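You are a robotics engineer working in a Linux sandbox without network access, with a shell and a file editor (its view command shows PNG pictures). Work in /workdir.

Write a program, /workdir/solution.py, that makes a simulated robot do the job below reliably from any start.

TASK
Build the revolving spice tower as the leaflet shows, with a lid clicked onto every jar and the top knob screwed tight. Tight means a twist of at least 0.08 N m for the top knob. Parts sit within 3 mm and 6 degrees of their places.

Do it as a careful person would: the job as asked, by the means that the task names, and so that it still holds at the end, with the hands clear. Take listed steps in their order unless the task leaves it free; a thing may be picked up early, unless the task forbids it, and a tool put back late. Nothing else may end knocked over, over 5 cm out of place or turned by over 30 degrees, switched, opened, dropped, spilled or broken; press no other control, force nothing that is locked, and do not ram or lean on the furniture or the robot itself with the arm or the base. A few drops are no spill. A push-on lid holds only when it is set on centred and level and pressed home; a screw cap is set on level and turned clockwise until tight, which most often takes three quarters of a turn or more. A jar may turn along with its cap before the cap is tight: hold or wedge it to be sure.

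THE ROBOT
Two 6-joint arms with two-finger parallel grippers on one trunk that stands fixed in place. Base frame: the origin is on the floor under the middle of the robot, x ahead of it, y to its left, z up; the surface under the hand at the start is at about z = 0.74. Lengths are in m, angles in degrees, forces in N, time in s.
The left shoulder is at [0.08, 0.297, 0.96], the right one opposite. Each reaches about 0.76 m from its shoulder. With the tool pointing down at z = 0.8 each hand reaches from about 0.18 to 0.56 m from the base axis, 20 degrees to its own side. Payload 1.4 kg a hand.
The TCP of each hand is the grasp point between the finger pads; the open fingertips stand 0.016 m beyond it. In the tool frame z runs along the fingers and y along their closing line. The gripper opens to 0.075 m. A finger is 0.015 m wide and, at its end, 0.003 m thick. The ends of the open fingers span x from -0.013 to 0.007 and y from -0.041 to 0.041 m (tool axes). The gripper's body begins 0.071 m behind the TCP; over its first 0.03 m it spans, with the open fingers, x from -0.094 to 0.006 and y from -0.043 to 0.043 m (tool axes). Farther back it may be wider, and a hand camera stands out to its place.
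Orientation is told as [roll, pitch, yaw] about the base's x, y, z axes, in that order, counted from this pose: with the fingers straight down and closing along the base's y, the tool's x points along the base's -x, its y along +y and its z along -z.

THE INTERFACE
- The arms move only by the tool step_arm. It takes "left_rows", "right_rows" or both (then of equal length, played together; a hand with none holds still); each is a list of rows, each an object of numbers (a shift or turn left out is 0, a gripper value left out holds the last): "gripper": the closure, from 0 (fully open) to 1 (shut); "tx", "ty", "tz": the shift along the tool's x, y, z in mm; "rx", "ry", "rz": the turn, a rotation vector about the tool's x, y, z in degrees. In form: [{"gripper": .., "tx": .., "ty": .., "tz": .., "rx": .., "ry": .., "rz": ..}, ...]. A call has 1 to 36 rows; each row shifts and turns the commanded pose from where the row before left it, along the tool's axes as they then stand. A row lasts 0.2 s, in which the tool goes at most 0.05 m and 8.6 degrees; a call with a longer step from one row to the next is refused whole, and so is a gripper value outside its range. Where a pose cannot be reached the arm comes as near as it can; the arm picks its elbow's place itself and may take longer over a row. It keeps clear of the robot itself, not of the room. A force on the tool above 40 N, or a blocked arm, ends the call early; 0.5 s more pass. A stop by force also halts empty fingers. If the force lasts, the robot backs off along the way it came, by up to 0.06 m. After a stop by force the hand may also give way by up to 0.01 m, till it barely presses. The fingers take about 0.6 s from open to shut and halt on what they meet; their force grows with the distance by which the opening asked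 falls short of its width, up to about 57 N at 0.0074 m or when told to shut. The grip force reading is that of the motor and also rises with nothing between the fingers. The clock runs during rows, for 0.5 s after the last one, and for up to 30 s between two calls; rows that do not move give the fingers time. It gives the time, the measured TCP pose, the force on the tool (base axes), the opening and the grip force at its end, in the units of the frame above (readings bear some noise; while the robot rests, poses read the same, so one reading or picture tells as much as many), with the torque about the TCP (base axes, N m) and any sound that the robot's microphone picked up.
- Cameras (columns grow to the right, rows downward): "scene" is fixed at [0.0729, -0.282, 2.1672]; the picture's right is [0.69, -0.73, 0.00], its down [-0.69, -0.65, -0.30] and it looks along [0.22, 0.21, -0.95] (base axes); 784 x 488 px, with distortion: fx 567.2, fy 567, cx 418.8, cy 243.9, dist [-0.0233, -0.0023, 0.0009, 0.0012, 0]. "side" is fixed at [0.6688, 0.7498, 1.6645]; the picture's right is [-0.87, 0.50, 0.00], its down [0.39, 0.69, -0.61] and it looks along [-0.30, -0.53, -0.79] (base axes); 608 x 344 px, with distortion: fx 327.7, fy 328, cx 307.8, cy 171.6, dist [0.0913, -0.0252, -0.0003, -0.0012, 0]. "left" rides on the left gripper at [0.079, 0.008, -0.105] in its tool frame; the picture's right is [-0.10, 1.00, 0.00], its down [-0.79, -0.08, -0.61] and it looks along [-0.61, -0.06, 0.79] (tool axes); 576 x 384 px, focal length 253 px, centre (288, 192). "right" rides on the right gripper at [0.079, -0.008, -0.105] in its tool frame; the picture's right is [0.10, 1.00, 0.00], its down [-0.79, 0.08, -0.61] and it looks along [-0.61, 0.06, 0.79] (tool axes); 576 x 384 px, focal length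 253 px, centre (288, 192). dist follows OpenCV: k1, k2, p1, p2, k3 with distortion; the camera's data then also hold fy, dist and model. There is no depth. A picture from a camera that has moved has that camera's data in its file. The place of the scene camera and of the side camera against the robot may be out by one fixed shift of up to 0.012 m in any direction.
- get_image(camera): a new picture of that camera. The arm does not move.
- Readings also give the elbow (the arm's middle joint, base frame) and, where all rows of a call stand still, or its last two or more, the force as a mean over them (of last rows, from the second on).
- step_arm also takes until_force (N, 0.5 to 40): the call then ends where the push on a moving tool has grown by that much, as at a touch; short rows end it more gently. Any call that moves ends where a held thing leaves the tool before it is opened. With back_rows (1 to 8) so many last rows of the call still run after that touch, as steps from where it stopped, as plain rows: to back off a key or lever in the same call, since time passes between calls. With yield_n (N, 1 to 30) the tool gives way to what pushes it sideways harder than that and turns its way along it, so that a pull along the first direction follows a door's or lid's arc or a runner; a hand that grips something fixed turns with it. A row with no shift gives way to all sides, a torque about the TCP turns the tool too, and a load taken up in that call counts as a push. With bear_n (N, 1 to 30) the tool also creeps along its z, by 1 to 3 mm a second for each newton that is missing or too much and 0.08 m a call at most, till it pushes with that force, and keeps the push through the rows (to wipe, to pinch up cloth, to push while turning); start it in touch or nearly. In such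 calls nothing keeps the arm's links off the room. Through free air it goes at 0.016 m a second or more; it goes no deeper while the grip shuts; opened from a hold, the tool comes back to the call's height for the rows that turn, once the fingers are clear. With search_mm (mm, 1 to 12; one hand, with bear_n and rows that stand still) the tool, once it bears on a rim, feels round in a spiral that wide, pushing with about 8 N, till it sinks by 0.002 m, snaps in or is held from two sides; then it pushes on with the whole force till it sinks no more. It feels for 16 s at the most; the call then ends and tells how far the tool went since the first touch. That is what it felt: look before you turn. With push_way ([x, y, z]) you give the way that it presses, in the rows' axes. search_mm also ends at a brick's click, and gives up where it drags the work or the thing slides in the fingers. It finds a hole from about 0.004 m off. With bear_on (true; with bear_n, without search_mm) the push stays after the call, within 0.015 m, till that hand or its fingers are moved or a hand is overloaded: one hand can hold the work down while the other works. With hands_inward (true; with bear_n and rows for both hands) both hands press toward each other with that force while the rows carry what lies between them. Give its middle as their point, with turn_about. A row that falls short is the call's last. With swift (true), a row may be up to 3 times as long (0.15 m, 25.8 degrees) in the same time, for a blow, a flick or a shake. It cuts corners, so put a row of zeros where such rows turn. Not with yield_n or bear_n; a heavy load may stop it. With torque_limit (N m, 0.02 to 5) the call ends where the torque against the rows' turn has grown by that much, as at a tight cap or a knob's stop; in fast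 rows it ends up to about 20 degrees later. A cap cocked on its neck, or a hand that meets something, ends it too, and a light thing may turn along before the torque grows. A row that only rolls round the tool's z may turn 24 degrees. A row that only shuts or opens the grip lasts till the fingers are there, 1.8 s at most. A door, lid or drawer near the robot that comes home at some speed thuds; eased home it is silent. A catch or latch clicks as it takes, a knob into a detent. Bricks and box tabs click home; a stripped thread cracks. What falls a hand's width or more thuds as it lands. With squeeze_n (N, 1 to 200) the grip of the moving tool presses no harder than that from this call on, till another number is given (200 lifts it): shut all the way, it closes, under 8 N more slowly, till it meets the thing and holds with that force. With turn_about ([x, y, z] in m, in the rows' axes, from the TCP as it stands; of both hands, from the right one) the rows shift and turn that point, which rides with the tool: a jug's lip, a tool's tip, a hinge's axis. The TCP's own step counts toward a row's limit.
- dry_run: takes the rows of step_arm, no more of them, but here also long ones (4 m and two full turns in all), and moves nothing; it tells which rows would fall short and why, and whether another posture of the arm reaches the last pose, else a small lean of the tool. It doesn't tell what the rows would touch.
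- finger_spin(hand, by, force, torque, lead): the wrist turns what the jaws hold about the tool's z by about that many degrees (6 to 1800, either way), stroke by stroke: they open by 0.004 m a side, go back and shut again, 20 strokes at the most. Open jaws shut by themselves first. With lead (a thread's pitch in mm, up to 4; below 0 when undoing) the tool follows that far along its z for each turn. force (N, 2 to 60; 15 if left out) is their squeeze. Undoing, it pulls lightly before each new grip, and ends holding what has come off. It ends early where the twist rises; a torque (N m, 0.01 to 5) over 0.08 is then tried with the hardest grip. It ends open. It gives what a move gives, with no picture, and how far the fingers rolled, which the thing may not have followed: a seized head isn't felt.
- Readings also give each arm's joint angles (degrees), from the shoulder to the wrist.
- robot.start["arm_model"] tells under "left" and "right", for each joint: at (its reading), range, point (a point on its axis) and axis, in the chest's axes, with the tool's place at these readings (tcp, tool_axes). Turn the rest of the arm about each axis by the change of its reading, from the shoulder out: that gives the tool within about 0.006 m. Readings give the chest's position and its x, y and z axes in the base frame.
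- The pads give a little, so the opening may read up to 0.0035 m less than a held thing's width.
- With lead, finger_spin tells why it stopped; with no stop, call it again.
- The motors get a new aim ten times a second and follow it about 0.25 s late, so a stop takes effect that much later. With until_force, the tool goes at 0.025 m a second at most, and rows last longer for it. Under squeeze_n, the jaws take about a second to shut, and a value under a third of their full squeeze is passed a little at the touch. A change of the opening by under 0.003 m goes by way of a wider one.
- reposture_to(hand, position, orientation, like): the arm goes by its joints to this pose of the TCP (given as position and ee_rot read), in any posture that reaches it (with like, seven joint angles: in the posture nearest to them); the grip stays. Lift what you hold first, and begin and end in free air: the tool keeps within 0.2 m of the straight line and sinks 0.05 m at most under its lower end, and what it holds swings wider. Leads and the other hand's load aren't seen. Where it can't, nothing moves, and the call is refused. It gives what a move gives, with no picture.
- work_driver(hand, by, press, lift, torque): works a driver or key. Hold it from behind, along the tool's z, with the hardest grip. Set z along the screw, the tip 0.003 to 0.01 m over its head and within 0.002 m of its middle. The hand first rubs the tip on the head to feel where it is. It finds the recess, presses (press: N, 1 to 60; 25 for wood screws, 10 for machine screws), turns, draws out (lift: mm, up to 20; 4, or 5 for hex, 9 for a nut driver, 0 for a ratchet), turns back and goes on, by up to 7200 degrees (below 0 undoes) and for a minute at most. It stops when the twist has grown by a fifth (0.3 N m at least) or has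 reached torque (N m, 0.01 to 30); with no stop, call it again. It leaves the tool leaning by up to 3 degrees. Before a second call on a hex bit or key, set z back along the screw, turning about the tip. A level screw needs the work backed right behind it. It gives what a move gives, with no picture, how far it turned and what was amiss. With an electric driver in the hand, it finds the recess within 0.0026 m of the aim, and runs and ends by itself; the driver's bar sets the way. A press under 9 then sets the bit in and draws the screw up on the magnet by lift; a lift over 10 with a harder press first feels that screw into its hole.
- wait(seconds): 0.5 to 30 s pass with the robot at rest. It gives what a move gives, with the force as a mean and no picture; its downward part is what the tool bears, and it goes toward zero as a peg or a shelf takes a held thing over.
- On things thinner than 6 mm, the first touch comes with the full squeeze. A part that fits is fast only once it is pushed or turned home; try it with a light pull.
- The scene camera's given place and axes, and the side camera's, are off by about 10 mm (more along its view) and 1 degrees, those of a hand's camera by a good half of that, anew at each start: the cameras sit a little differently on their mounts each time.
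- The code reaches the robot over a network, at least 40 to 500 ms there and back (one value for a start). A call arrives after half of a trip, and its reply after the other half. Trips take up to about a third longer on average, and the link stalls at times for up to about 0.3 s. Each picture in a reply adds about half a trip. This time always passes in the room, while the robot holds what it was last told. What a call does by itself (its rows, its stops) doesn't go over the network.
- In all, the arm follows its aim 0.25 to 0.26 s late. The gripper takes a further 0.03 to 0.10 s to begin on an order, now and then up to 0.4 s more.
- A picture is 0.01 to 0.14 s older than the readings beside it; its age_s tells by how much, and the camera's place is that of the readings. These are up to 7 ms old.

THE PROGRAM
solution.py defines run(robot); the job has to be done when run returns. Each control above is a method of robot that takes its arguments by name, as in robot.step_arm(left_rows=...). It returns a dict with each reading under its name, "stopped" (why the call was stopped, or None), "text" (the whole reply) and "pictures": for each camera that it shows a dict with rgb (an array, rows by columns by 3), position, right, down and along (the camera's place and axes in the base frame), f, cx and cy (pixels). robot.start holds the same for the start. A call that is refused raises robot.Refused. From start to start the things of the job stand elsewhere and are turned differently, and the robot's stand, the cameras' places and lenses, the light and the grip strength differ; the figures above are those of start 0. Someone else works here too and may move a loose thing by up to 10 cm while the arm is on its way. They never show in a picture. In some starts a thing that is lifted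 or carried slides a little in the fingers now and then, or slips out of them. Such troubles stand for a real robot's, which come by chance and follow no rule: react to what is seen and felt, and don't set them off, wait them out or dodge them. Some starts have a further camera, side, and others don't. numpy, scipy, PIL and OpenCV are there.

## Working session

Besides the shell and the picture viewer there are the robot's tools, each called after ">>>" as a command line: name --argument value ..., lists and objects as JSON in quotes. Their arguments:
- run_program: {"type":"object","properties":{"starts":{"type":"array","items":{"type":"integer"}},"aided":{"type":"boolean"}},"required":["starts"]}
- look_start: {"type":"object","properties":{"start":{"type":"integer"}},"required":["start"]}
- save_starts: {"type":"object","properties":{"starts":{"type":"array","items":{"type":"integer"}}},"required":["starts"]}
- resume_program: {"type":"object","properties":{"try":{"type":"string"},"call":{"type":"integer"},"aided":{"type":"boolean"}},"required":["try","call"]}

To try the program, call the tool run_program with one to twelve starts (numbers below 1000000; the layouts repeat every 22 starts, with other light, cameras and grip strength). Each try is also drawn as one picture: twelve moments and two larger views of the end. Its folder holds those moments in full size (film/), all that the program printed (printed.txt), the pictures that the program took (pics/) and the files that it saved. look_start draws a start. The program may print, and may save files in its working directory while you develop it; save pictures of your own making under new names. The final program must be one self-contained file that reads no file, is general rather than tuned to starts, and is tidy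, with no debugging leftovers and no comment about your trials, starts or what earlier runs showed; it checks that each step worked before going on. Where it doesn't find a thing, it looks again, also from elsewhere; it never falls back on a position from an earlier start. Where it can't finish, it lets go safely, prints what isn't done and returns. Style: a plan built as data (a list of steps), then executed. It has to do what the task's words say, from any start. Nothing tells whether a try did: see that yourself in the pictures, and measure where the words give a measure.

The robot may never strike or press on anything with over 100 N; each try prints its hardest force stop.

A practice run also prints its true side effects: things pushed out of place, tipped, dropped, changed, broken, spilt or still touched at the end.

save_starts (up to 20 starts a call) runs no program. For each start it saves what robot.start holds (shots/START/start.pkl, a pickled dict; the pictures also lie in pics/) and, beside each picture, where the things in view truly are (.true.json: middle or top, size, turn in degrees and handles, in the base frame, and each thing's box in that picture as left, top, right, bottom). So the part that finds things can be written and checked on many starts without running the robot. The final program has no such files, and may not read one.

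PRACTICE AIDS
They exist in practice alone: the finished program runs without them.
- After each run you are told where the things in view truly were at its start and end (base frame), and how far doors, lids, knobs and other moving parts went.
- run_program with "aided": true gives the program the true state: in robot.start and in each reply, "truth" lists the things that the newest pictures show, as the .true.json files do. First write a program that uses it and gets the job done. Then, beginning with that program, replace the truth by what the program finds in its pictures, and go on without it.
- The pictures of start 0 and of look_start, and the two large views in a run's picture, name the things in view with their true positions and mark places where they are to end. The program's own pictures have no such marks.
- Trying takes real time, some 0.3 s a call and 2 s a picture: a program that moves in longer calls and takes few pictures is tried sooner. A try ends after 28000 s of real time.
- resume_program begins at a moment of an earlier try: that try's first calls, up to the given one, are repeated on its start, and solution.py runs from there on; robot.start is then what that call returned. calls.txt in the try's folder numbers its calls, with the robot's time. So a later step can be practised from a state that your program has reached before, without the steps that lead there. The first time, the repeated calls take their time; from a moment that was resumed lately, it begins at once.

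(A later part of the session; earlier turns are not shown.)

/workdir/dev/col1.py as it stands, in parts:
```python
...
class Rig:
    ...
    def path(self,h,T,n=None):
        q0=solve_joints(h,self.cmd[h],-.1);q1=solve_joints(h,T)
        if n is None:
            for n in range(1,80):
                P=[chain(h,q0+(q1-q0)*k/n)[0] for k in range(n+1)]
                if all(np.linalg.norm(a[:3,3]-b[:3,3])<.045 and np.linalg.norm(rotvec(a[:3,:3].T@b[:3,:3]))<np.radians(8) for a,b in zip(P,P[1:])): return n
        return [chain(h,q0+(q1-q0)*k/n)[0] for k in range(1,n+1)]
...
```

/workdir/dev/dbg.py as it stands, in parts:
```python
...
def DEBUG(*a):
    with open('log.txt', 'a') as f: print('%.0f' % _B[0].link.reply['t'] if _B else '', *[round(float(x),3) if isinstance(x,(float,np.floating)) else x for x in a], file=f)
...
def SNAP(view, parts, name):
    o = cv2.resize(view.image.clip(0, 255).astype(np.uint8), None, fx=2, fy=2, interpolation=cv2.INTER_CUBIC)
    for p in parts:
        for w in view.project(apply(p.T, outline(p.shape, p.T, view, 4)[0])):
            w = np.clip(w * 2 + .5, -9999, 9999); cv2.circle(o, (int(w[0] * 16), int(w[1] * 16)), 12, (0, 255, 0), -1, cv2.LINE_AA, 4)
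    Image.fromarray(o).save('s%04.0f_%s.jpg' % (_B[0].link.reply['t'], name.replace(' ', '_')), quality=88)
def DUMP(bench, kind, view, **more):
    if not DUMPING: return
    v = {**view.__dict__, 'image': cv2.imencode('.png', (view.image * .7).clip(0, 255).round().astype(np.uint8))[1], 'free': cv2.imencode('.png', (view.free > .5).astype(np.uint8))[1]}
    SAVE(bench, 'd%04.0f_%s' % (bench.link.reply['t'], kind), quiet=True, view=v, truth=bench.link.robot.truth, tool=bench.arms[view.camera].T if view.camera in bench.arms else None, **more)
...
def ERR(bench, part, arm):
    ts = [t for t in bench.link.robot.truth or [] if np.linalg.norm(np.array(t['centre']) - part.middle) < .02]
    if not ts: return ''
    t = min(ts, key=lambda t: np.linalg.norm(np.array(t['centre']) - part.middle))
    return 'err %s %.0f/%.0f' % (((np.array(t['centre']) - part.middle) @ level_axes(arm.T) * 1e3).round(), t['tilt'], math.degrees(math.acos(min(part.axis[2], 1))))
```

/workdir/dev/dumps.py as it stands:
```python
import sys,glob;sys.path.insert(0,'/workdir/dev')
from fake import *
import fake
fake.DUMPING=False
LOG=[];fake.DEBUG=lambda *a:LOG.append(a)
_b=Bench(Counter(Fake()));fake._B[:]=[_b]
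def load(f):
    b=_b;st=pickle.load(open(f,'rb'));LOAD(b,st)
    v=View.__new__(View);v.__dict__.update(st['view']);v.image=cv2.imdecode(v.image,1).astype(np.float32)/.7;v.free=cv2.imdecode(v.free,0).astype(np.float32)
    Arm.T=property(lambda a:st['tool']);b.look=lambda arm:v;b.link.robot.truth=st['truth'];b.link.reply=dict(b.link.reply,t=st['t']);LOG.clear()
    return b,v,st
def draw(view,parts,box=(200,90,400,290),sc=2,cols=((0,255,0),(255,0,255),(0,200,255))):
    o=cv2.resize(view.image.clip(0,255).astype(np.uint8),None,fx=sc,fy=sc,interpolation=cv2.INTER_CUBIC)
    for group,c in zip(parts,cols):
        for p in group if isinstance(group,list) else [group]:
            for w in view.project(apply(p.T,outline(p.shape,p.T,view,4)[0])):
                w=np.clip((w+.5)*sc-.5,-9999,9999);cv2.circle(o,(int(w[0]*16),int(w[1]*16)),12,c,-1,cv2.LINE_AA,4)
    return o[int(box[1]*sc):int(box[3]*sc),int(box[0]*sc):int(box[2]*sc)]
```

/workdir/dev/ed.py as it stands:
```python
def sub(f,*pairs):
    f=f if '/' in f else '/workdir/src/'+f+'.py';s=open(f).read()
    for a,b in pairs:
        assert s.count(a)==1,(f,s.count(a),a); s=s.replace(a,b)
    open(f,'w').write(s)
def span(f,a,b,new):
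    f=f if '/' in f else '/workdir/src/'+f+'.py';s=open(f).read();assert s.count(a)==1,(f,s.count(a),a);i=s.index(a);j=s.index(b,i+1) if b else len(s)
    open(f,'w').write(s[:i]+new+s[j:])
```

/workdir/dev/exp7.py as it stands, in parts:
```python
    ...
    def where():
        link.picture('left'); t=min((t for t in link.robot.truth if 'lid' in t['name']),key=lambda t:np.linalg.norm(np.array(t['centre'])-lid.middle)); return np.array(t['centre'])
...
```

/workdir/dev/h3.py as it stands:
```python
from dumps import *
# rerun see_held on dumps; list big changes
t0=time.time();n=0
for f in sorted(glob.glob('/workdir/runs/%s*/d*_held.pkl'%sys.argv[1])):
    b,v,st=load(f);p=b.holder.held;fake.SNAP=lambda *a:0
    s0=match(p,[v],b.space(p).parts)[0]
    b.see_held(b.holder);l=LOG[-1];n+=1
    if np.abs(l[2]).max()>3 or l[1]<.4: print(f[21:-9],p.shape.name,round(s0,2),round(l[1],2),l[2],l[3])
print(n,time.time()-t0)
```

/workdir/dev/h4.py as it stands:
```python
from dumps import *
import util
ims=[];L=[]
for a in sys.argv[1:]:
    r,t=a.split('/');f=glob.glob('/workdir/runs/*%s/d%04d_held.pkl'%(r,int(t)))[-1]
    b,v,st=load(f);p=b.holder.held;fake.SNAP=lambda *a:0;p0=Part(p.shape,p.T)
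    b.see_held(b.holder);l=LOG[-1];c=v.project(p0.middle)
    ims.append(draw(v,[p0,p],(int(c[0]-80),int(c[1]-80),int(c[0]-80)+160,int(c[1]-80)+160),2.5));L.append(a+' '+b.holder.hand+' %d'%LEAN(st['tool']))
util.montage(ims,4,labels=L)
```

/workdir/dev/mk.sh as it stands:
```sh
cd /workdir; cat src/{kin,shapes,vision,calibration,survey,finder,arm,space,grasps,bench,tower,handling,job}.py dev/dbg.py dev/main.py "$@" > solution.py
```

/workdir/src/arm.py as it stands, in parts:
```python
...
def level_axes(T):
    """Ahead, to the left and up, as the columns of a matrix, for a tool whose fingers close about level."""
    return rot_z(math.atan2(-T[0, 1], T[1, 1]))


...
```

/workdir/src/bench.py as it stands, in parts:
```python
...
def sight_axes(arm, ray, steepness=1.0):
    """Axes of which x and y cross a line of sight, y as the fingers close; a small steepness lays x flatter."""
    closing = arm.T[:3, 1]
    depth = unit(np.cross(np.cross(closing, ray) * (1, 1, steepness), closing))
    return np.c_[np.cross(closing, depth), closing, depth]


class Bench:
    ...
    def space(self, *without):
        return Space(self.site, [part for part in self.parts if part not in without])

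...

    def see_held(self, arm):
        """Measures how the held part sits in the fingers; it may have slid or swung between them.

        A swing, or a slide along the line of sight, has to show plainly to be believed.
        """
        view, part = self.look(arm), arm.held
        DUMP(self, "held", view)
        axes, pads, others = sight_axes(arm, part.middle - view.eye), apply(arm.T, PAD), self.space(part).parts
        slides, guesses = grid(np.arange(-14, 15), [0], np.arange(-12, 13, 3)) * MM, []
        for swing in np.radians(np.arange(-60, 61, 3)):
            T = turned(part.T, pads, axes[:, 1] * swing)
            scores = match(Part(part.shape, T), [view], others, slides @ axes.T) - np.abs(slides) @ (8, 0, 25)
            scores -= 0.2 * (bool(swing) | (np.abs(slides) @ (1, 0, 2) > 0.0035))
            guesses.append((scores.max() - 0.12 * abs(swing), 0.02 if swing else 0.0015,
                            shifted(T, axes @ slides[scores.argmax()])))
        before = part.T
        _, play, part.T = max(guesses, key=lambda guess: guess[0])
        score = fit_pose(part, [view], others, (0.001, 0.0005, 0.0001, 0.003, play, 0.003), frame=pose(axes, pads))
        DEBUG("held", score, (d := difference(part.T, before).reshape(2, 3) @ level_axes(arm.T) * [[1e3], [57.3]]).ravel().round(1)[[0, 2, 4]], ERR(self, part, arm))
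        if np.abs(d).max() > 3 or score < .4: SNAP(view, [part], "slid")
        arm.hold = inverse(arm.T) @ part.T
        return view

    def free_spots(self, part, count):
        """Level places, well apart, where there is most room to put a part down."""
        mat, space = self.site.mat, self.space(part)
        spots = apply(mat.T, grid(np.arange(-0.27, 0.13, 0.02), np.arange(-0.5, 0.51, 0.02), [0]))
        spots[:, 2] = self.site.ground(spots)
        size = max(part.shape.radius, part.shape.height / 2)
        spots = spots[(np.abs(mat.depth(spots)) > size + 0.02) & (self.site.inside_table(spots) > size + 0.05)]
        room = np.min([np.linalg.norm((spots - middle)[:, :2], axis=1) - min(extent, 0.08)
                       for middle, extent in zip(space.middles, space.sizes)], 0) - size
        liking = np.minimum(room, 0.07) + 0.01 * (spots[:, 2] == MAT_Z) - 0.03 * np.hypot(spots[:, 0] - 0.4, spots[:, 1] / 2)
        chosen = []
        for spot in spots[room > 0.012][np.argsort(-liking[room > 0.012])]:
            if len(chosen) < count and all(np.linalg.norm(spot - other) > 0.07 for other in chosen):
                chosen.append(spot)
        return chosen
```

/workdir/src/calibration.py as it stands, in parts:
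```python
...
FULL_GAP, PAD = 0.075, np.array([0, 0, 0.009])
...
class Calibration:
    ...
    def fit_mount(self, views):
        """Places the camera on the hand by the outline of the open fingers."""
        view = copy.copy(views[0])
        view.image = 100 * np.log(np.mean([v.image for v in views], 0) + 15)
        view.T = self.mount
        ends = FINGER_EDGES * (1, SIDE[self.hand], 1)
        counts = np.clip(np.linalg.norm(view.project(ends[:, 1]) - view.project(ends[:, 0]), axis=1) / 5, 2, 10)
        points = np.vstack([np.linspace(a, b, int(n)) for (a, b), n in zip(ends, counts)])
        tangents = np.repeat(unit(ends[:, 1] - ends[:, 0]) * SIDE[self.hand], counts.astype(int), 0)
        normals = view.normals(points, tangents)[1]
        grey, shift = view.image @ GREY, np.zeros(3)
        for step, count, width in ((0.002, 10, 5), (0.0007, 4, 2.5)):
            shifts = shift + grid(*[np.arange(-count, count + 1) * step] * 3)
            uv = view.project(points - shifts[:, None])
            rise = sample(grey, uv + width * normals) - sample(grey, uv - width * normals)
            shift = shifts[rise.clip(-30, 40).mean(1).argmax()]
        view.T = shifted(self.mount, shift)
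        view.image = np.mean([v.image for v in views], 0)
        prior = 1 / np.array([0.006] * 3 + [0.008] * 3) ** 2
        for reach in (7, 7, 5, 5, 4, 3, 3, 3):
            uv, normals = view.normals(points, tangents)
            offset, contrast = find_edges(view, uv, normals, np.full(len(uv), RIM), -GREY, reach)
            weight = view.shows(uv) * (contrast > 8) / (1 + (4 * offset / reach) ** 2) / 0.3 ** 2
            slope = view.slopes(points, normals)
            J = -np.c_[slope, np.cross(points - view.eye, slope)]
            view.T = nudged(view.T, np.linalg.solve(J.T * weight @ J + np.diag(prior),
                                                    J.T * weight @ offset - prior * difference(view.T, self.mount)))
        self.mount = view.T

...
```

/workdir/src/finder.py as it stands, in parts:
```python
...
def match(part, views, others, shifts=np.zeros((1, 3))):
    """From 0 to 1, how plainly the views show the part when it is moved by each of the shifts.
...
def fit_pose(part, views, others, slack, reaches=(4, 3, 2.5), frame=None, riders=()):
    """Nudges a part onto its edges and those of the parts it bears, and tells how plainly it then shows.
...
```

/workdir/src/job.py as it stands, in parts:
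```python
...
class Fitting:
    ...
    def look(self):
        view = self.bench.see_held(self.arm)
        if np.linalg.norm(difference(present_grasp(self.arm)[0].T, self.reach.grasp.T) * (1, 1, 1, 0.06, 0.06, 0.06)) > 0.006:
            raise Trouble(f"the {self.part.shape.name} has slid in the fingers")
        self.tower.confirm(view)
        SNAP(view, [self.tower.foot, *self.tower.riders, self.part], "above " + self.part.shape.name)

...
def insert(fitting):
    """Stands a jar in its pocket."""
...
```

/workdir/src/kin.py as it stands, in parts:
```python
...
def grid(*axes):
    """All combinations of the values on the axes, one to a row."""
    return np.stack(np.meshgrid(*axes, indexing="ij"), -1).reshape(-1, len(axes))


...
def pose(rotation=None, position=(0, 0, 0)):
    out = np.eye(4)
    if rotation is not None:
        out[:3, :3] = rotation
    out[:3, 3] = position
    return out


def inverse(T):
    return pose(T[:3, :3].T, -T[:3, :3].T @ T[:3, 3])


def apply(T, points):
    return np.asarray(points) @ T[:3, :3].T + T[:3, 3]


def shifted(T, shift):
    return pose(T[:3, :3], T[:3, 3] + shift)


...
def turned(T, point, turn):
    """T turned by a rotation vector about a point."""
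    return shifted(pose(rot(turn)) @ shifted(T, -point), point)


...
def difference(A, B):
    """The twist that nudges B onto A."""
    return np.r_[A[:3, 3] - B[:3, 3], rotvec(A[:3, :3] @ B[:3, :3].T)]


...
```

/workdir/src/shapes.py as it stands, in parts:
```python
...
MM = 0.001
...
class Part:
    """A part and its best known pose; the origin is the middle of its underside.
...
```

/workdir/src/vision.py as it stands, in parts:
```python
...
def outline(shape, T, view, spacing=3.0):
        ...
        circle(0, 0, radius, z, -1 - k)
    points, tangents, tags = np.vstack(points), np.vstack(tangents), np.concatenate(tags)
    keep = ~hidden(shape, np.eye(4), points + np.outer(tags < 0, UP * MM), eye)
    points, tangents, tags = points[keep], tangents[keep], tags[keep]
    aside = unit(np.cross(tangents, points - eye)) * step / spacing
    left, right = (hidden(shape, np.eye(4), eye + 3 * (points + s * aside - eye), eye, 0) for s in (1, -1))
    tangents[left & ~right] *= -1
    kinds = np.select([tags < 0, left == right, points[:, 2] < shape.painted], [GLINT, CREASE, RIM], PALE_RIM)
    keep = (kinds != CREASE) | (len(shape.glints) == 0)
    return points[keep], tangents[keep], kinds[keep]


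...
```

View /workdir/dev/v.png

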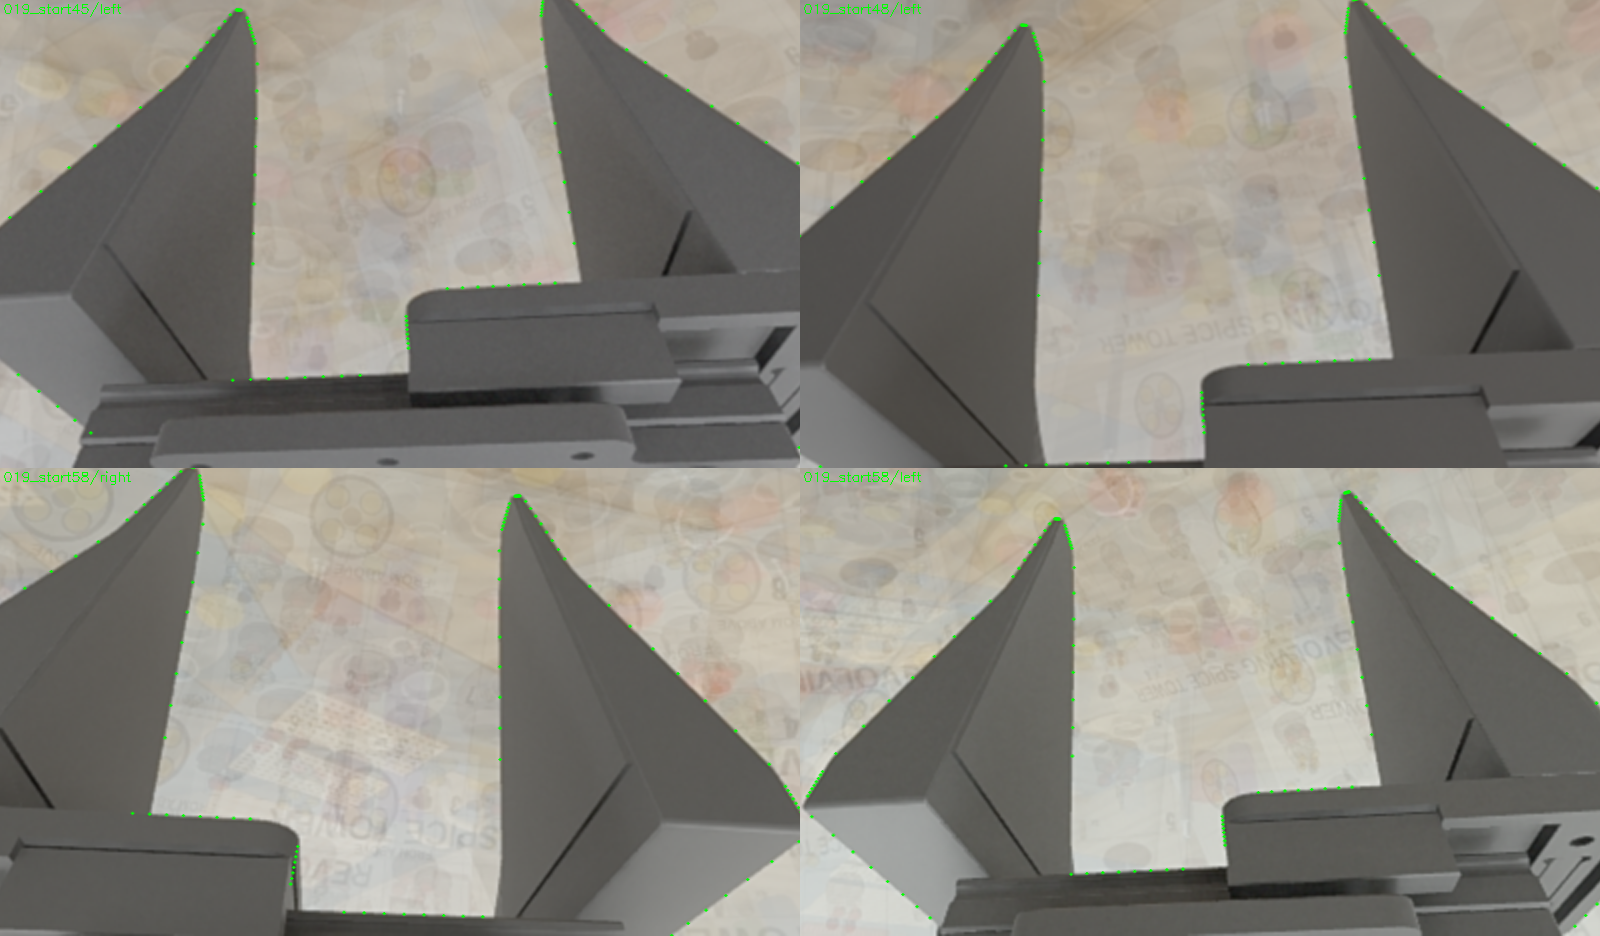

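```bash
cd /workdir && cat > dev/h5.py <<'EOF'
from dumps import *
R=[]
for f in sorted(glob.glob('/workdir/runs/%s*/d*_held.pkl'%sys.argv[1])):
    b,view,st=load(f);arm=b.holder;part=arm.held;shape=copy.copy(part.shape);shape.painted=0
    axes,pads,others=sight_axes(arm,part.middle-view.eye),apply(arm.T,PAD),b.space(part).parts
    slides=grid(np.arange(-14,14.1,.7),[0],np.arange(-12,13,2))*MM;sw=np.radians(np.arange(-60,61,3));S=[]
    for swing in sw:
        T=turned(part.T,pads,axes[:,1]*swing);S.append(match(Part(shape,T),[view],others,slides@axes.T))
    S=np.array(S);out=[]
    for mask,sl in (((sw==0)[:,None]&(np.abs(slides)@(1,0,2)<=.0035),(.001,.0005,.0001,.003,.0015,.003)),((sw==0)[:,None]&(slides[:,0]<1),(.001,.0005,.002,.003,.0015,.003)),((np.abs(sw)>.06)[:,None]&(slides[:,0]<1),(.001,.0005,.002,.003,.02,.003))):
        i,j=np.unravel_index(np.where(mask,S,-9).argmax(),S.shape)
        p=Part(shape,shifted(turned(part.T,pads,axes[:,1]*sw[i]),axes@slides[j]))
        sc=fit_pose(p,[view],others,sl,frame=pose(axes,pads));d=(apply(p.T@inverse(part.T),pads)-pads)@axes*1e3
        out.append((sc,d[0],d[1],d[2],math.degrees(sw[i])))
    R.append((f[23:-9],part.shape.name,np.array(out)))
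pickle.dump(R,open('/tmp/h5.pkl','wb'))
for n in sorted({r[1] for r in R}):
    A=np.array([r[2] for r in R if r[1]==n]);print(n,len(A),'prior',np.percentile(A[:,0,0],[5,50]),'slide',np.percentile(A[:,1,0],[5,50]),'depth',np.percentile(A[:,1,3],[5,25,50,75,95]),'gain',np.percentile(A[:,1,0]-A[:,0,0],[50,90]),'swing gain',np.percentile(A[:,2,0]-A[:,1,0],[50,90,100]))
for f,n,o in R:
    if o[1,0]-o[0,0]>.15 or o[2,0]-o[:2,0].max()>.07: print(f,n,'%.2f | %.2f'%(o[0,0],o[1,0]),o[1,1:4].round(1),'| %.2f'%o[2,0],o[2,[1,3,4]].round())
EOF
time python3 dev/h5.py 019
```

```text
large carousel 12 prior [0.47 0.59] slide [0.58 0.63] depth [-1.49 -0.84  0.34  2.83  3.54] gain [0.02 0.11] swing gain [-0.19 -0.07  0.07]
large jar 62 prior [0.15 0.54] slide [0.31 0.61] depth [-1.87 -0.87  0.72  3.44  8.72] gain [0.05 0.27] swing gain [-0.01  0.15  0.27]
red lid 54 prior [0.56 0.73] slide [0.55 0.72] depth [-3.76 -2.69 -0.55  1.06  4.78] gain [-0.    0.06] swing gain [-0.07  0.03  0.27]
small carousel 14 prior [0.55 0.73] slide [0.65 0.74] depth [-1.1  -0.58 -0.29  1.18  2.85] gain [0.02 0.13] swing gain [-0.27 -0.17 -0.16]
small jar 42 prior [0.26 0.64] slide [0.27 0.65] depth [-0.84 -0.17  0.43  1.6   5.08] gain [0.01 0.11] swing gain [-0.01  0.13  0.33]
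spacer tube 13 prior [0.54 0.65] slide [0.48 0.64] depth [-1.82 -1.5  -0.26  0.51  1.35] gain [0.   0.03] swing gain [0.06 0.15 0.19]
top knob 8 prior [0.46 0.59] slide [0.47 0.59] depth [-11.44  -9.97  -9.2   -6.92  -2.55] gain [0.   0.05] swing gain [-0.    0.1   0.21]
yellow lid 56 prior [0.45 0.69] slide [0.46 0.71] depth [-6.68 -3.27 -1.57  0.27  5.49] gain [-0.    0.11] swing gain [-0.02  0.16  0.36]
44/d0815 small jar 0.47 | 0.51 [-0.1  0.   0.7] | 0.63 [ -0.   0. -12.]
44/d1058 yellow lid 0.50 | 0.66 [ 6.5 -0.1 -0.5] | 0.77 [ 1. -2. 24.]
44/d1089 yellow lid 0.52 | 0.76 [ 6.4 -0.3 -0.1] | 0.80 [ 1. -4. 27.]
44/d1099 yellow lid 0.58 | 0.62 [ 5.8 -0.2 -2.2] | 0.83 [ 1. -3. 18.]
44/d1122 yellow lid 0.58 | 0.57 [ 0.2 -0.1  2.1] | 0.82 [-2. -3. -9.]
45/d0182 large jar 0.15 | 0.67 [ 4.1 -0.2  3.3] | 0.16 [ 4.  3. -6.]
45/d0269 large jar 0.60 | 0.79 [ 1.1 -0.1  3.4] | 0.77 [1. 3. 6.]
45/d0275 large jar 0.33 | 0.64 [-1.  -0.1  3. ] | 0.57 [-1.  3.  6.]
45/d0384 large jar 0.51 | 0.71 [-0.  -0.3  3.8] | 0.62 [3. 8. 9.]
45/d0391 large jar 0.48 | 0.73 [ 0.9 -0.2  3.8] | 0.60 [ 2.  5. 18.]
45/d0444 large jar 0.64 | 0.84 [ 0.6 -0.2  2.5] | 0.79 [ 1.  3. -6.]
45/d0592 red lid 0.59 | 0.76 [0.5 0.1 2.8] | 0.67 [ 4.  9. 45.]
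45/d0785 spacer tube 0.53 | 0.63 [1.7 0.1 1.8] | 0.72 [ 1. 11.  9.]
45/d0858 small carousel 0.55 | 0.72 [0.2 0.2 2.3] | 0.46 [1. 6. 6.]
45/d1045 small jar 0.45 | 0.54 [ 1.  -0.2  4.2] | 0.67 [  1.   3. -12.]
45/d1053 small jar 0.40 | 0.62 [-0.7 -0.2  4.1] | 0.68 [-3. 11. -6.]
45/d1104 small jar 0.69 | 0.67 [-0.1  0.2 -0.8] | 0.77 [-1.  2.  9.]
45/d1236 yellow lid 0.58 | 0.58 [-0.7  0.2 -1.9] | 0.73 [-2. -6. -9.]
45/d1476 yellow lid 0.42 | 0.61 [0.2 0.4 4. ] | 0.55 [ 3. 11. 60.]
45/d1480 yellow lid 0.25 | 0.19 [-6.9  0.4 10.4] | 0.44 [ -2.   8. -15.]
45/d1494 yellow lid 0.30 | 0.16 [-11.5   0.2   8.8] | 0.52 [ -6.   6. -27.]
47/d0750 spacer tube 0.59 | 0.59 [-0.5  0.2 -0.5] | 0.76 [-1.  5.  6.]
47/d0927 small jar 0.23 | 0.27 [-8.4  0.2 -0.5] | 0.39 [-8. -0.  9.]
47/d1232 yellow lid 0.60 | 0.79 [-0.6  0.4 -8.9] | 0.63 [ 2. -0.  6.]
47/d1428 top knob 0.48 | 0.45 [-0.7  0.1 -9.3] | 0.66 [-1. -8.  6.]
48/d0279 large jar 0.41 | 0.38 [ 0.1 -0.  -0. ] | 0.50 [1. 2. 6.]
48/d0356 large jar 0.49 | 0.42 [ 0.2 -0.1 -1.5] | 0.58 [ 1. -0. -6.]
48/d0731 small jar 0.26 | 0.44 [-0.1  0.   1.8] | 0.63 [  4.  -7. -27.]
48/d0781 small jar 0.54 | 0.56 [-0.1 -0.1 -0.4] | 0.64 [ 0.  1. -6.]
48/d0870 small jar 0.28 | 0.23 [ 0.4 -0.2  5.1] | 0.48 [-1. -1.  9.]
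48/d1112 yellow lid 0.46 | 0.35 [ 0.6 -0.1  1.8] | 0.60 [ -5.  -3. -18.]
54/d0290 large jar 0.37 | 0.31 [-1.1 -0.3  5.2] | 0.48 [ -2.   4. -15.]
54/d0594 red lid 0.53 | 0.53 [ 0.  -0.1 -0.1] | 0.80 [ -4.  -2. -15.]
54/d0801 small jar 0.40 | 0.39 [-0.  -0.   0.5] | 0.56 [ -7.  10. -30.]
54/d0846 small jar 0.65 | 0.65 [-1.1 -0.2  1.1] | 0.75 [-2.  1.  6.]
54/d0852 small jar 0.19 | 0.26 [ 8.7 -0.1  8.1] | 0.59 [-2.  8.  6.]
54/d1000 yellow lid 0.67 | 0.65 [-0.  -0.2  1.6] | 0.77 [ 2. -2.  6.]
58/d0113 large carousel 0.47 | 0.58 [ 2.2 -0.   3.4] | 0.66 [-1.  4.  6.]
58/d0117 large carousel 0.46 | 0.66 [0.4 0.1 3.7] | 0.59 [-2.  2.  6.]
58/d0162 large jar 0.39 | 0.70 [2.3 0.  4. ] | 0.70 [ 3.  5. -6.]
58/d0164 large jar 0.19 | 0.55 [-0.9 -0.1  3.8] | 0.62 [-0.  5. -6.]
58/d0221 large jar 0.41 | 0.46 [-0.2 -0.   1.3] | 0.62 [-1.  1. -6.]
58/d0234 large jar 0.43 | 0.42 [-0.2 -0.1  1.3] | 0.68 [-0.  2. -9.]
58/d0341 large jar 0.49 | 0.66 [ 3.2 -0.1  3.2] | 0.78 [ 3.  3. -6.]
58/d0344 large jar 0.57 | 0.58 [-0.1  0.   0.4] | 0.65 [-0. -0. -6.]
58/d0452 large jar 0.34 | 0.59 [ 3.  -0.4  9.7] | 0.54 [  3.   5. -21.]
58/d0457 large jar 0.18 | 0.46 [ 1.4 -0.7 12. ] | 0.50 [  1.  10. -18.]
58/d0468 large jar 0.15 | 0.40 [ 2.1 -0.   8.1] | 0.45 [  7.   9. -45.]
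58/d0498 large jar 0.19 | 0.48 [ 1.3 -0.7 11.7] | 0.41 [  1.  10. -18.]
58/d0508 large jar 0.13 | 0.33 [2.9 0.  3.5] | 0.26 [-15.   2. -42.]
58/d0531 large jar 0.19 | 0.21 [ 4.1  0.  -0.1] | 0.40 [  1.   8. -18.]
58/d0542 large jar 0.15 | 0.27 [ 3.4 -0.   1.5] | 0.43 [  2.  11. -24.]
58/d0575 large jar 0.38 | 0.68 [1.6 0.  3.6] | 0.73 [  1.   2. -12.]
58/d0580 large jar 0.34 | 0.50 [-0.7 -0.   3.5] | 0.45 [ -1.   3. -12.]
real	1m9.180s
user	1m9.081s
sys	0m0.244s
```

```bash
cd /workdir && sed -e 's/shape.painted=0/shape.painted=0;shape.glints=()\n    if "jar" not in shape.name: continue/' dev/h5.py > dev/h6.py && (python3 dev/h6.py 019 > /tmp/a.txt &
sed -e 's/shape.painted=0/shape.painted=0\n    if "jar" not in shape.name: continue/' -e 's/^R=\[\]/R=[];import inspect;exec(inspect.getsource(fake.outline).replace("glinting = len","glinting = False and len"),fake.__dict__)/' dev/h5.py > dev/h7.py; python3 dev/h7.py 019 > /tmp/b.txt; wait); cat /tmp/a.txt; echo; cat /tmp/b.txt;  python3 dev/h4.py 48/731 54/801 54/852 47/927 48/870 58/234 45/1053 44/815
```

```text
large jar 62 prior [0.2  0.45] slide [0.33 0.51] depth [-2.04 -0.52  2.79  7.16 10.46] gain [0.05 0.2 ] swing gain [-0.03  0.05  0.2 ]
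small jar 42 prior [0.36 0.56] slide [0.4  0.59] depth [-1.61 -0.18  0.61  1.95  9.13] gain [0.02 0.09] swing gain [-0.07  0.06  0.17]
44/d0809 small jar 0.34 | 0.50 [-3.  -0.3  9.3] | 0.54 [-1.  1.  6.]
45/d0179 large jar 0.50 | 0.65 [ 1.4 -0.2  3.5] | 0.54 [-0. -3. -6.]
45/d0182 large jar 0.30 | 0.63 [ 4.1 -0.2  3.4] | 0.34 [ 7. 12. 12.]
45/d0269 large jar 0.50 | 0.68 [ 1.  -0.1  3.4] | 0.38 [ 3. 12.  9.]
45/d0971 small jar 0.41 | 0.40 [  2.7   0.3 -10.4] | 0.56 [ 0.  0. -6.]
45/d1053 small jar 0.36 | 0.46 [-2.3  0.3 12.2] | 0.55 [-3. 11. -6.]
45/d1099 small jar 0.49 | 0.50 [ 0.   0.  -0.2] | 0.67 [11. -0. -6.]
47/d0417 large jar 0.35 | 0.64 [-1.4 -0.5  7.3] | 0.40 [ 2. -5.  6.]
48/d0870 small jar 0.45 | 0.60 [-0.  -0.   0.8] | 0.48 [-1.  4. -6.]
58/d0162 large jar 0.34 | 0.53 [ 2.3 -0.   4.2] | 0.43 [3. 6. 6.]
58/d0164 large jar 0.24 | 0.48 [-0.8 -0.1  3.8] | 0.39 [0. 7. 6.]
58/d0452 large jar 0.31 | 0.55 [ 3.1 -0.4  9.7] | 0.55 [4. 9. 9.]
58/d0457 large jar 0.19 | 0.44 [ 1.4 -0.7 12. ] | 0.41 [ 3. 10.  6.]
58/d0468 large jar 0.21 | 0.23 [ 2.1 -0.1  8.3] | 0.35 [4. 8. 9.]
58/d0498 large jar 0.19 | 0.41 [ 1.4 -0.6 11.8] | 0.46 [ 2. 12.  6.]
58/d0558 large jar 0.34 | 0.36 [1.8 0.1 7.5] | 0.56 [ 6.  4. 15.]
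58/d0575 large jar 0.41 | 0.61 [ 1.6 -0.1  4.3] | 0.66 [2. 6. 6.]

large jar 62 prior [0.15 0.54] slide [0.31 0.61] depth [-1.87 -0.87  0.72  3.44  8.72] gain [0.05 0.27] swing gain [0.01 0.16 0.27]
small jar 42 prior [0.44 0.66] slide [0.51 0.67] depth [-1.29 -0.29  0.32  1.21  4.07] gain [0.01 0.11] swing gain [0.03 0.09 0.12]
44/d0686 small jar 0.55 | 0.55 [ 0.3 -0.1  0.2] | 0.68 [ 1.  1. -9.]
44/d0815 small jar 0.47 | 0.51 [-0.1  0.   0.7] | 0.63 [ -0.   0. -12.]
45/d0182 large jar 0.15 | 0.67 [ 4.1 -0.2  3.3] | 0.72 [ 5.  4. -6.]
45/d0269 large jar 0.60 | 0.79 [ 1.1 -0.1  3.4] | 0.83 [ 2.  4. -6.]
45/d0275 large jar 0.33 | 0.64 [-1.  -0.1  3. ] | 0.67 [ 0.  4. -9.]
45/d0384 large jar 0.51 | 0.71 [-0.  -0.3  3.8] | 0.62 [3. 8. 9.]
45/d0391 large jar 0.48 | 0.73 [ 0.9 -0.2  3.8] | 0.60 [ 2.  5. 18.]
45/d0444 large jar 0.64 | 0.84 [ 0.6 -0.2  2.5] | 0.79 [ 1.  3. -6.]
45/d0923 small jar 0.44 | 0.61 [-0.  -0.1  1.4] | 0.45 [ -9.  12. -45.]
45/d1045 small jar 0.45 | 0.54 [ 1.  -0.2  4.2] | 0.67 [  1.   3. -12.]
45/d1053 small jar 0.40 | 0.62 [-0.7 -0.2  4.1] | 0.68 [-3. 11. -6.]
45/d1104 small jar 0.69 | 0.67 [-0.1  0.2 -0.8] | 0.77 [-1.  2.  9.]
48/d0356 large jar 0.49 | 0.42 [ 0.2 -0.1 -1.5] | 0.58 [ 1. -0. -6.]
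48/d0781 small jar 0.54 | 0.56 [-0.1 -0.1 -0.4] | 0.64 [ 0.  1. -6.]
48/d0924 small jar 0.48 | 0.66 [-0.5  0.2  2.2] | 0.68 [  1.  -1. -12.]
54/d0290 large jar 0.37 | 0.31 [-1.1 -0.3  5.2] | 0.48 [ -2.   4. -15.]
54/d0383 large jar 0.46 | 0.50 [-0.  -0.1 -0.7] | 0.62 [ 1.  1. -9.]
54/d0852 small jar 0.44 | 0.55 [-0.1 -0.3  1.5] | 0.62 [ 1.  2. -9.]
54/d0914 small jar 0.44 | 0.43 [ 0.1 -0.   0.5] | 0.52 [  1.  -1. -21.]
58/d0162 large jar 0.39 | 0.70 [2.3 0.  4. ] | 0.70 [ 3.  5. -6.]
58/d0164 large jar 0.19 | 0.55 [-0.9 -0.1  3.8] | 0.62 [-0.  5. -6.]
58/d0221 large jar 0.41 | 0.46 [-0.2 -0.   1.3] | 0.62 [-1.  1. -6.]
58/d0234 large jar 0.43 | 0.42 [-0.2 -0.1  1.3] | 0.68 [-0.  2. -9.]
58/d0341 large jar 0.49 | 0.66 [ 3.2 -0.1  3.2] | 0.78 [ 3.  3. -6.]
58/d0344 large jar 0.57 | 0.58 [-0.1  0.   0.4] | 0.65 [-0. -0. -6.]
58/d0452 large jar 0.34 | 0.59 [ 3.  -0.4  9.7] | 0.54 [  3.   5. -21.]
58/d0457 large jar 0.18 | 0.46 [ 1.4 -0.7 12. ] | 0.50 [  1.  10. -18.]
58/d0468 large jar 0.15 | 0.40 [ 2.1 -0.   8.1] | 0.45 [  7.   9. -45.]
58/d0498 large jar 0.19 | 0.48 [ 1.3 -0.7 11.7] | 0.41 [  1.  10. -18.]
58/d0508 large jar 0.13 | 0.33 [2.9 0.  3.5] | 0.49 [  4.  10. -33.]
58/d0520 large jar 0.15 | 0.27 [ 3.6 -0.2  3.9] | 0.40 [  3.  11. -27.]
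58/d0531 large jar 0.19 | 0.21 [ 4.1  0.  -0.1] | 0.40 [  1.   8. -18.]
58/d0542 large jar 0.15 | 0.27 [ 3.4 -0.   1.5] | 0.45 [  4.   9. -30.]
58/d0575 large jar 0.38 | 0.68 [1.6 0.  3.6] | 0.73 [  1.   2. -12.]
58/d0580 large jar 0.34 | 0.50 [-0.7 -0.   3.5] | 0.45 [ -1.   3. -12.]
```

View /workdir/dev/v.png

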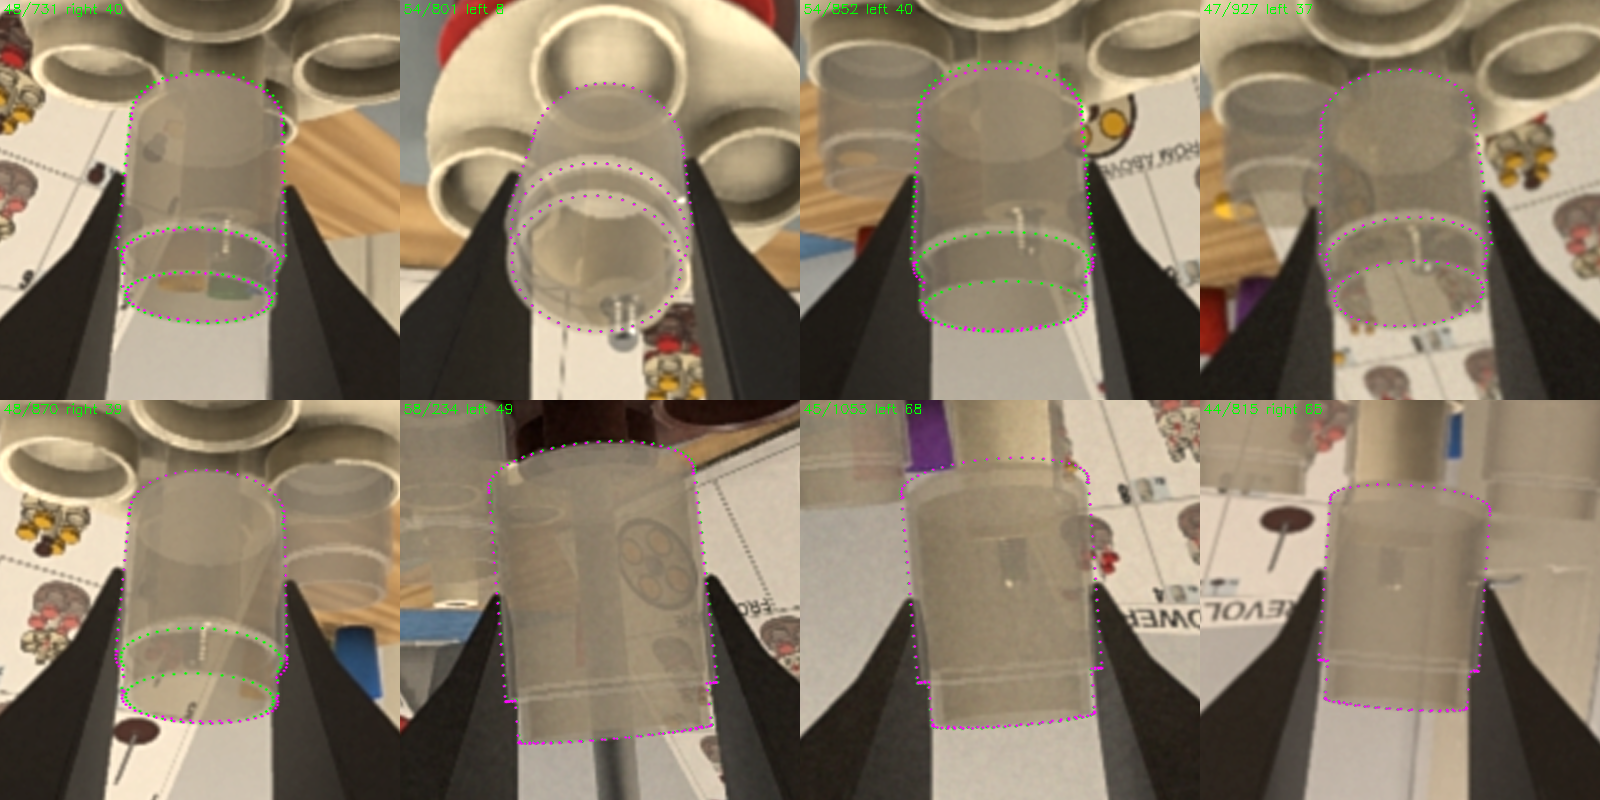

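```bash
cd /workdir && cat > /tmp/e.py <<'EOF'
import sys;sys.path.insert(0,'/workdir/dev')
from ed import *
sub('vision',("| (len(shape.glints) == 0)",'| (shape.colour != "glass")'))
sub('calibration',("((0.002, 10, 5), (0.0007, 4, 2.5))","((0.002, 14, 5), (0.0007, 4, 2.5))"),("[0.006] * 3 + [0.008] * 3","[0.01] * 3 + [0.008] * 3"))
span('bench','    def see_held(self, arm):','    def free_spots','''    def see_held(self, arm):
        """Measures how the held part sits in the fingers; it may have slid or swung between them.

        In the hand's shade it has no telling colour or glints, and only a tall part's sides tell how far off it is.
        """
        view, part = self.look(arm), Part(copy.copy(arm.held.shape), arm.held.T)
        DUMP(self, "held", view)
        part.shape.painted, part.shape.glints, tall = 0, (), part.shape.height > 0.04
        axes, pads, others = sight_axes(arm, part.middle - view.eye), apply(arm.T, PAD), self.space(arm.held).parts
        slides, guesses = grid(np.arange(-14, 14.1, 0.7), [0], np.arange(-12, 13, 2)) * MM, []
        doubt = np.abs(slides) @ (8, 0, 10 if tall else 40) + 0.1 * (np.abs(slides[:, 0]) > 0.004)
        for swing in np.radians(np.arange(-60, 61, 3)):
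            T = turned(part.T, pads, axes[:, 1] * swing)
            scores = match(Part(part.shape, T), [view], others, slides @ axes.T) - doubt
            guesses.append((scores.max() - 0.25 * bool(swing) - 0.12 * abs(swing), 0.02 if swing else 0.0015,
                            shifted(T, axes @ slides[scores.argmax()])))
        _, play, part.T = max(guesses, key=lambda guess: guess[0])
        slack = (0.001, 0.0005, 0.001 if tall else 0.0001, 0.003, play, 0.003)
        score = fit_pose(part, [view], others, slack, frame=pose(axes, pads))
        DEBUG("held", score, (d := difference(part.T, arm.held.T).reshape(2, 3) @ level_axes(arm.T) * [[1e3], [57.3]]).ravel().round(1)[[0, 2, 4]], ERR(self, part, arm))
        if np.abs(d).max() > 3 or score < .4: SNAP(view, [part], "slid")
        arm.held.T, arm.hold = part.T, inverse(arm.T) @ part.T
        return view

''')
EOF
python3 /tmp/e.py; bash dev/mk.sh; python3 dev/h3.py 019 | grep -v "58/d0[45]"
cat > dev/hk.py <<'EOF'
import sys,glob,re,collections
# attempts per fitting, by part and lean
R=collections.defaultdict(list)
for f in sorted(sum((glob.glob('/workdir/runs/%s*/log.txt'%a) for a in sys.argv[1:]),[])):
    n=0
    for l in open(f):
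        if m:=re.match(r'\d+ plan (.*?) \[.*\[\(\'\w+\', (-?\d+), (-?\d+), (-?\d+)\)\]',l): name,lean=m[1],int(m[4])
        elif re.match(r'\d+ (hook|stud|knob) ',l): n+=1
        elif ' placed ' in l: R[name.split()[-1],lean//8*8].append(n);n=0
for k in sorted(R): print(k,''.join(map(str,sorted(R[k]))))
EOF
python3 dev/hk.py 018 019
```

```text
rt44/d1058 yellow lid 0.45 0.67 [-5.6 -3.1  0. ] 
rt44/d1089 yellow lid 0.51 0.77 [-5.7 -2.9  0. ] 
rt45/d0182 large jar 0.1 0.67 [ 2.4 -4.6 -0. ] err [4. 0. 0.] 12/12
rt45/d0384 large jar 0.32 0.71 [ 0.4 -3.8  0. ] err [ 5. -2.  2.] 91/92
rt45/d0391 large jar 0.46 0.73 [-0.5 -3.9 -0. ] err [1. 6. 2.] 89/90
rt45/d1053 small jar 0.35 0.62 [ 4.   1.1 -0. ] err [ 4.  1. -1.] 12/12
rt45/d1480 yellow lid 0.1 0.33 [ 1.7  6.  -0. ] 
rt45/d1494 yellow lid 0.22 0.3 [ 0.2  1.9 -0. ] 
rt48/d0279 large jar 0.36 0.39 [ 0.1 -0.1 -0. ] err [ 0. -0.  1.] 12/12
rt48/d0920 small jar 0.58 0.72 [ 3.4 -0.6 -0. ] err [-2. -1.  0.] 17/18
rt54/d0199 large jar 0.46 0.59 [ 3.7  0.7 -0.1] err [-2.  2. -0.] 12/12
rt58/d0162 large jar 0.11 0.7 [ 3.2 -3.4  0. ] err [-4.  5. -0.] 1/1
rt58/d0164 large jar 0.17 0.56 [ 3.9  0.4 -0. ] err [-3.  9.  1.] 12/12
rt58/d0341 large jar 0.21 0.66 [ 3.5 -2.9 -0.1] err [-11.   6.   3.] 15/14
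rt58/d0358 large jar 0.49 0.39 [-0.5  0.  -0.1] err [-9.  7.  4.] 2/1
261 59.443360328674316
('carousel', 24) 1
('carousel', 32) 11111111
('carousel', 40) 11111
('carousel', 48) 111113
('jar', -8) 1
('jar', 8) 1178
('jar', 16) 111
('jar', 24) 111111111714
('jar', 32) 11111111111112
('jar', 40) 111111111111111111111111111122
('jar', 48) 1111112247
('jar', 56) 111
('jar', 64) 112
('knob', 16) 1
('knob', 48) 13
('lid', 24) 112
('lid', 32) 1
('lid', 40) 11111111111111111111111111111111111111111211
('lid', 48) 11111111111111
('lid', 56) 1
('tube', 40) 112
('tube', 48) 11
('tube', 56) 1
('tube', 64) 12
```

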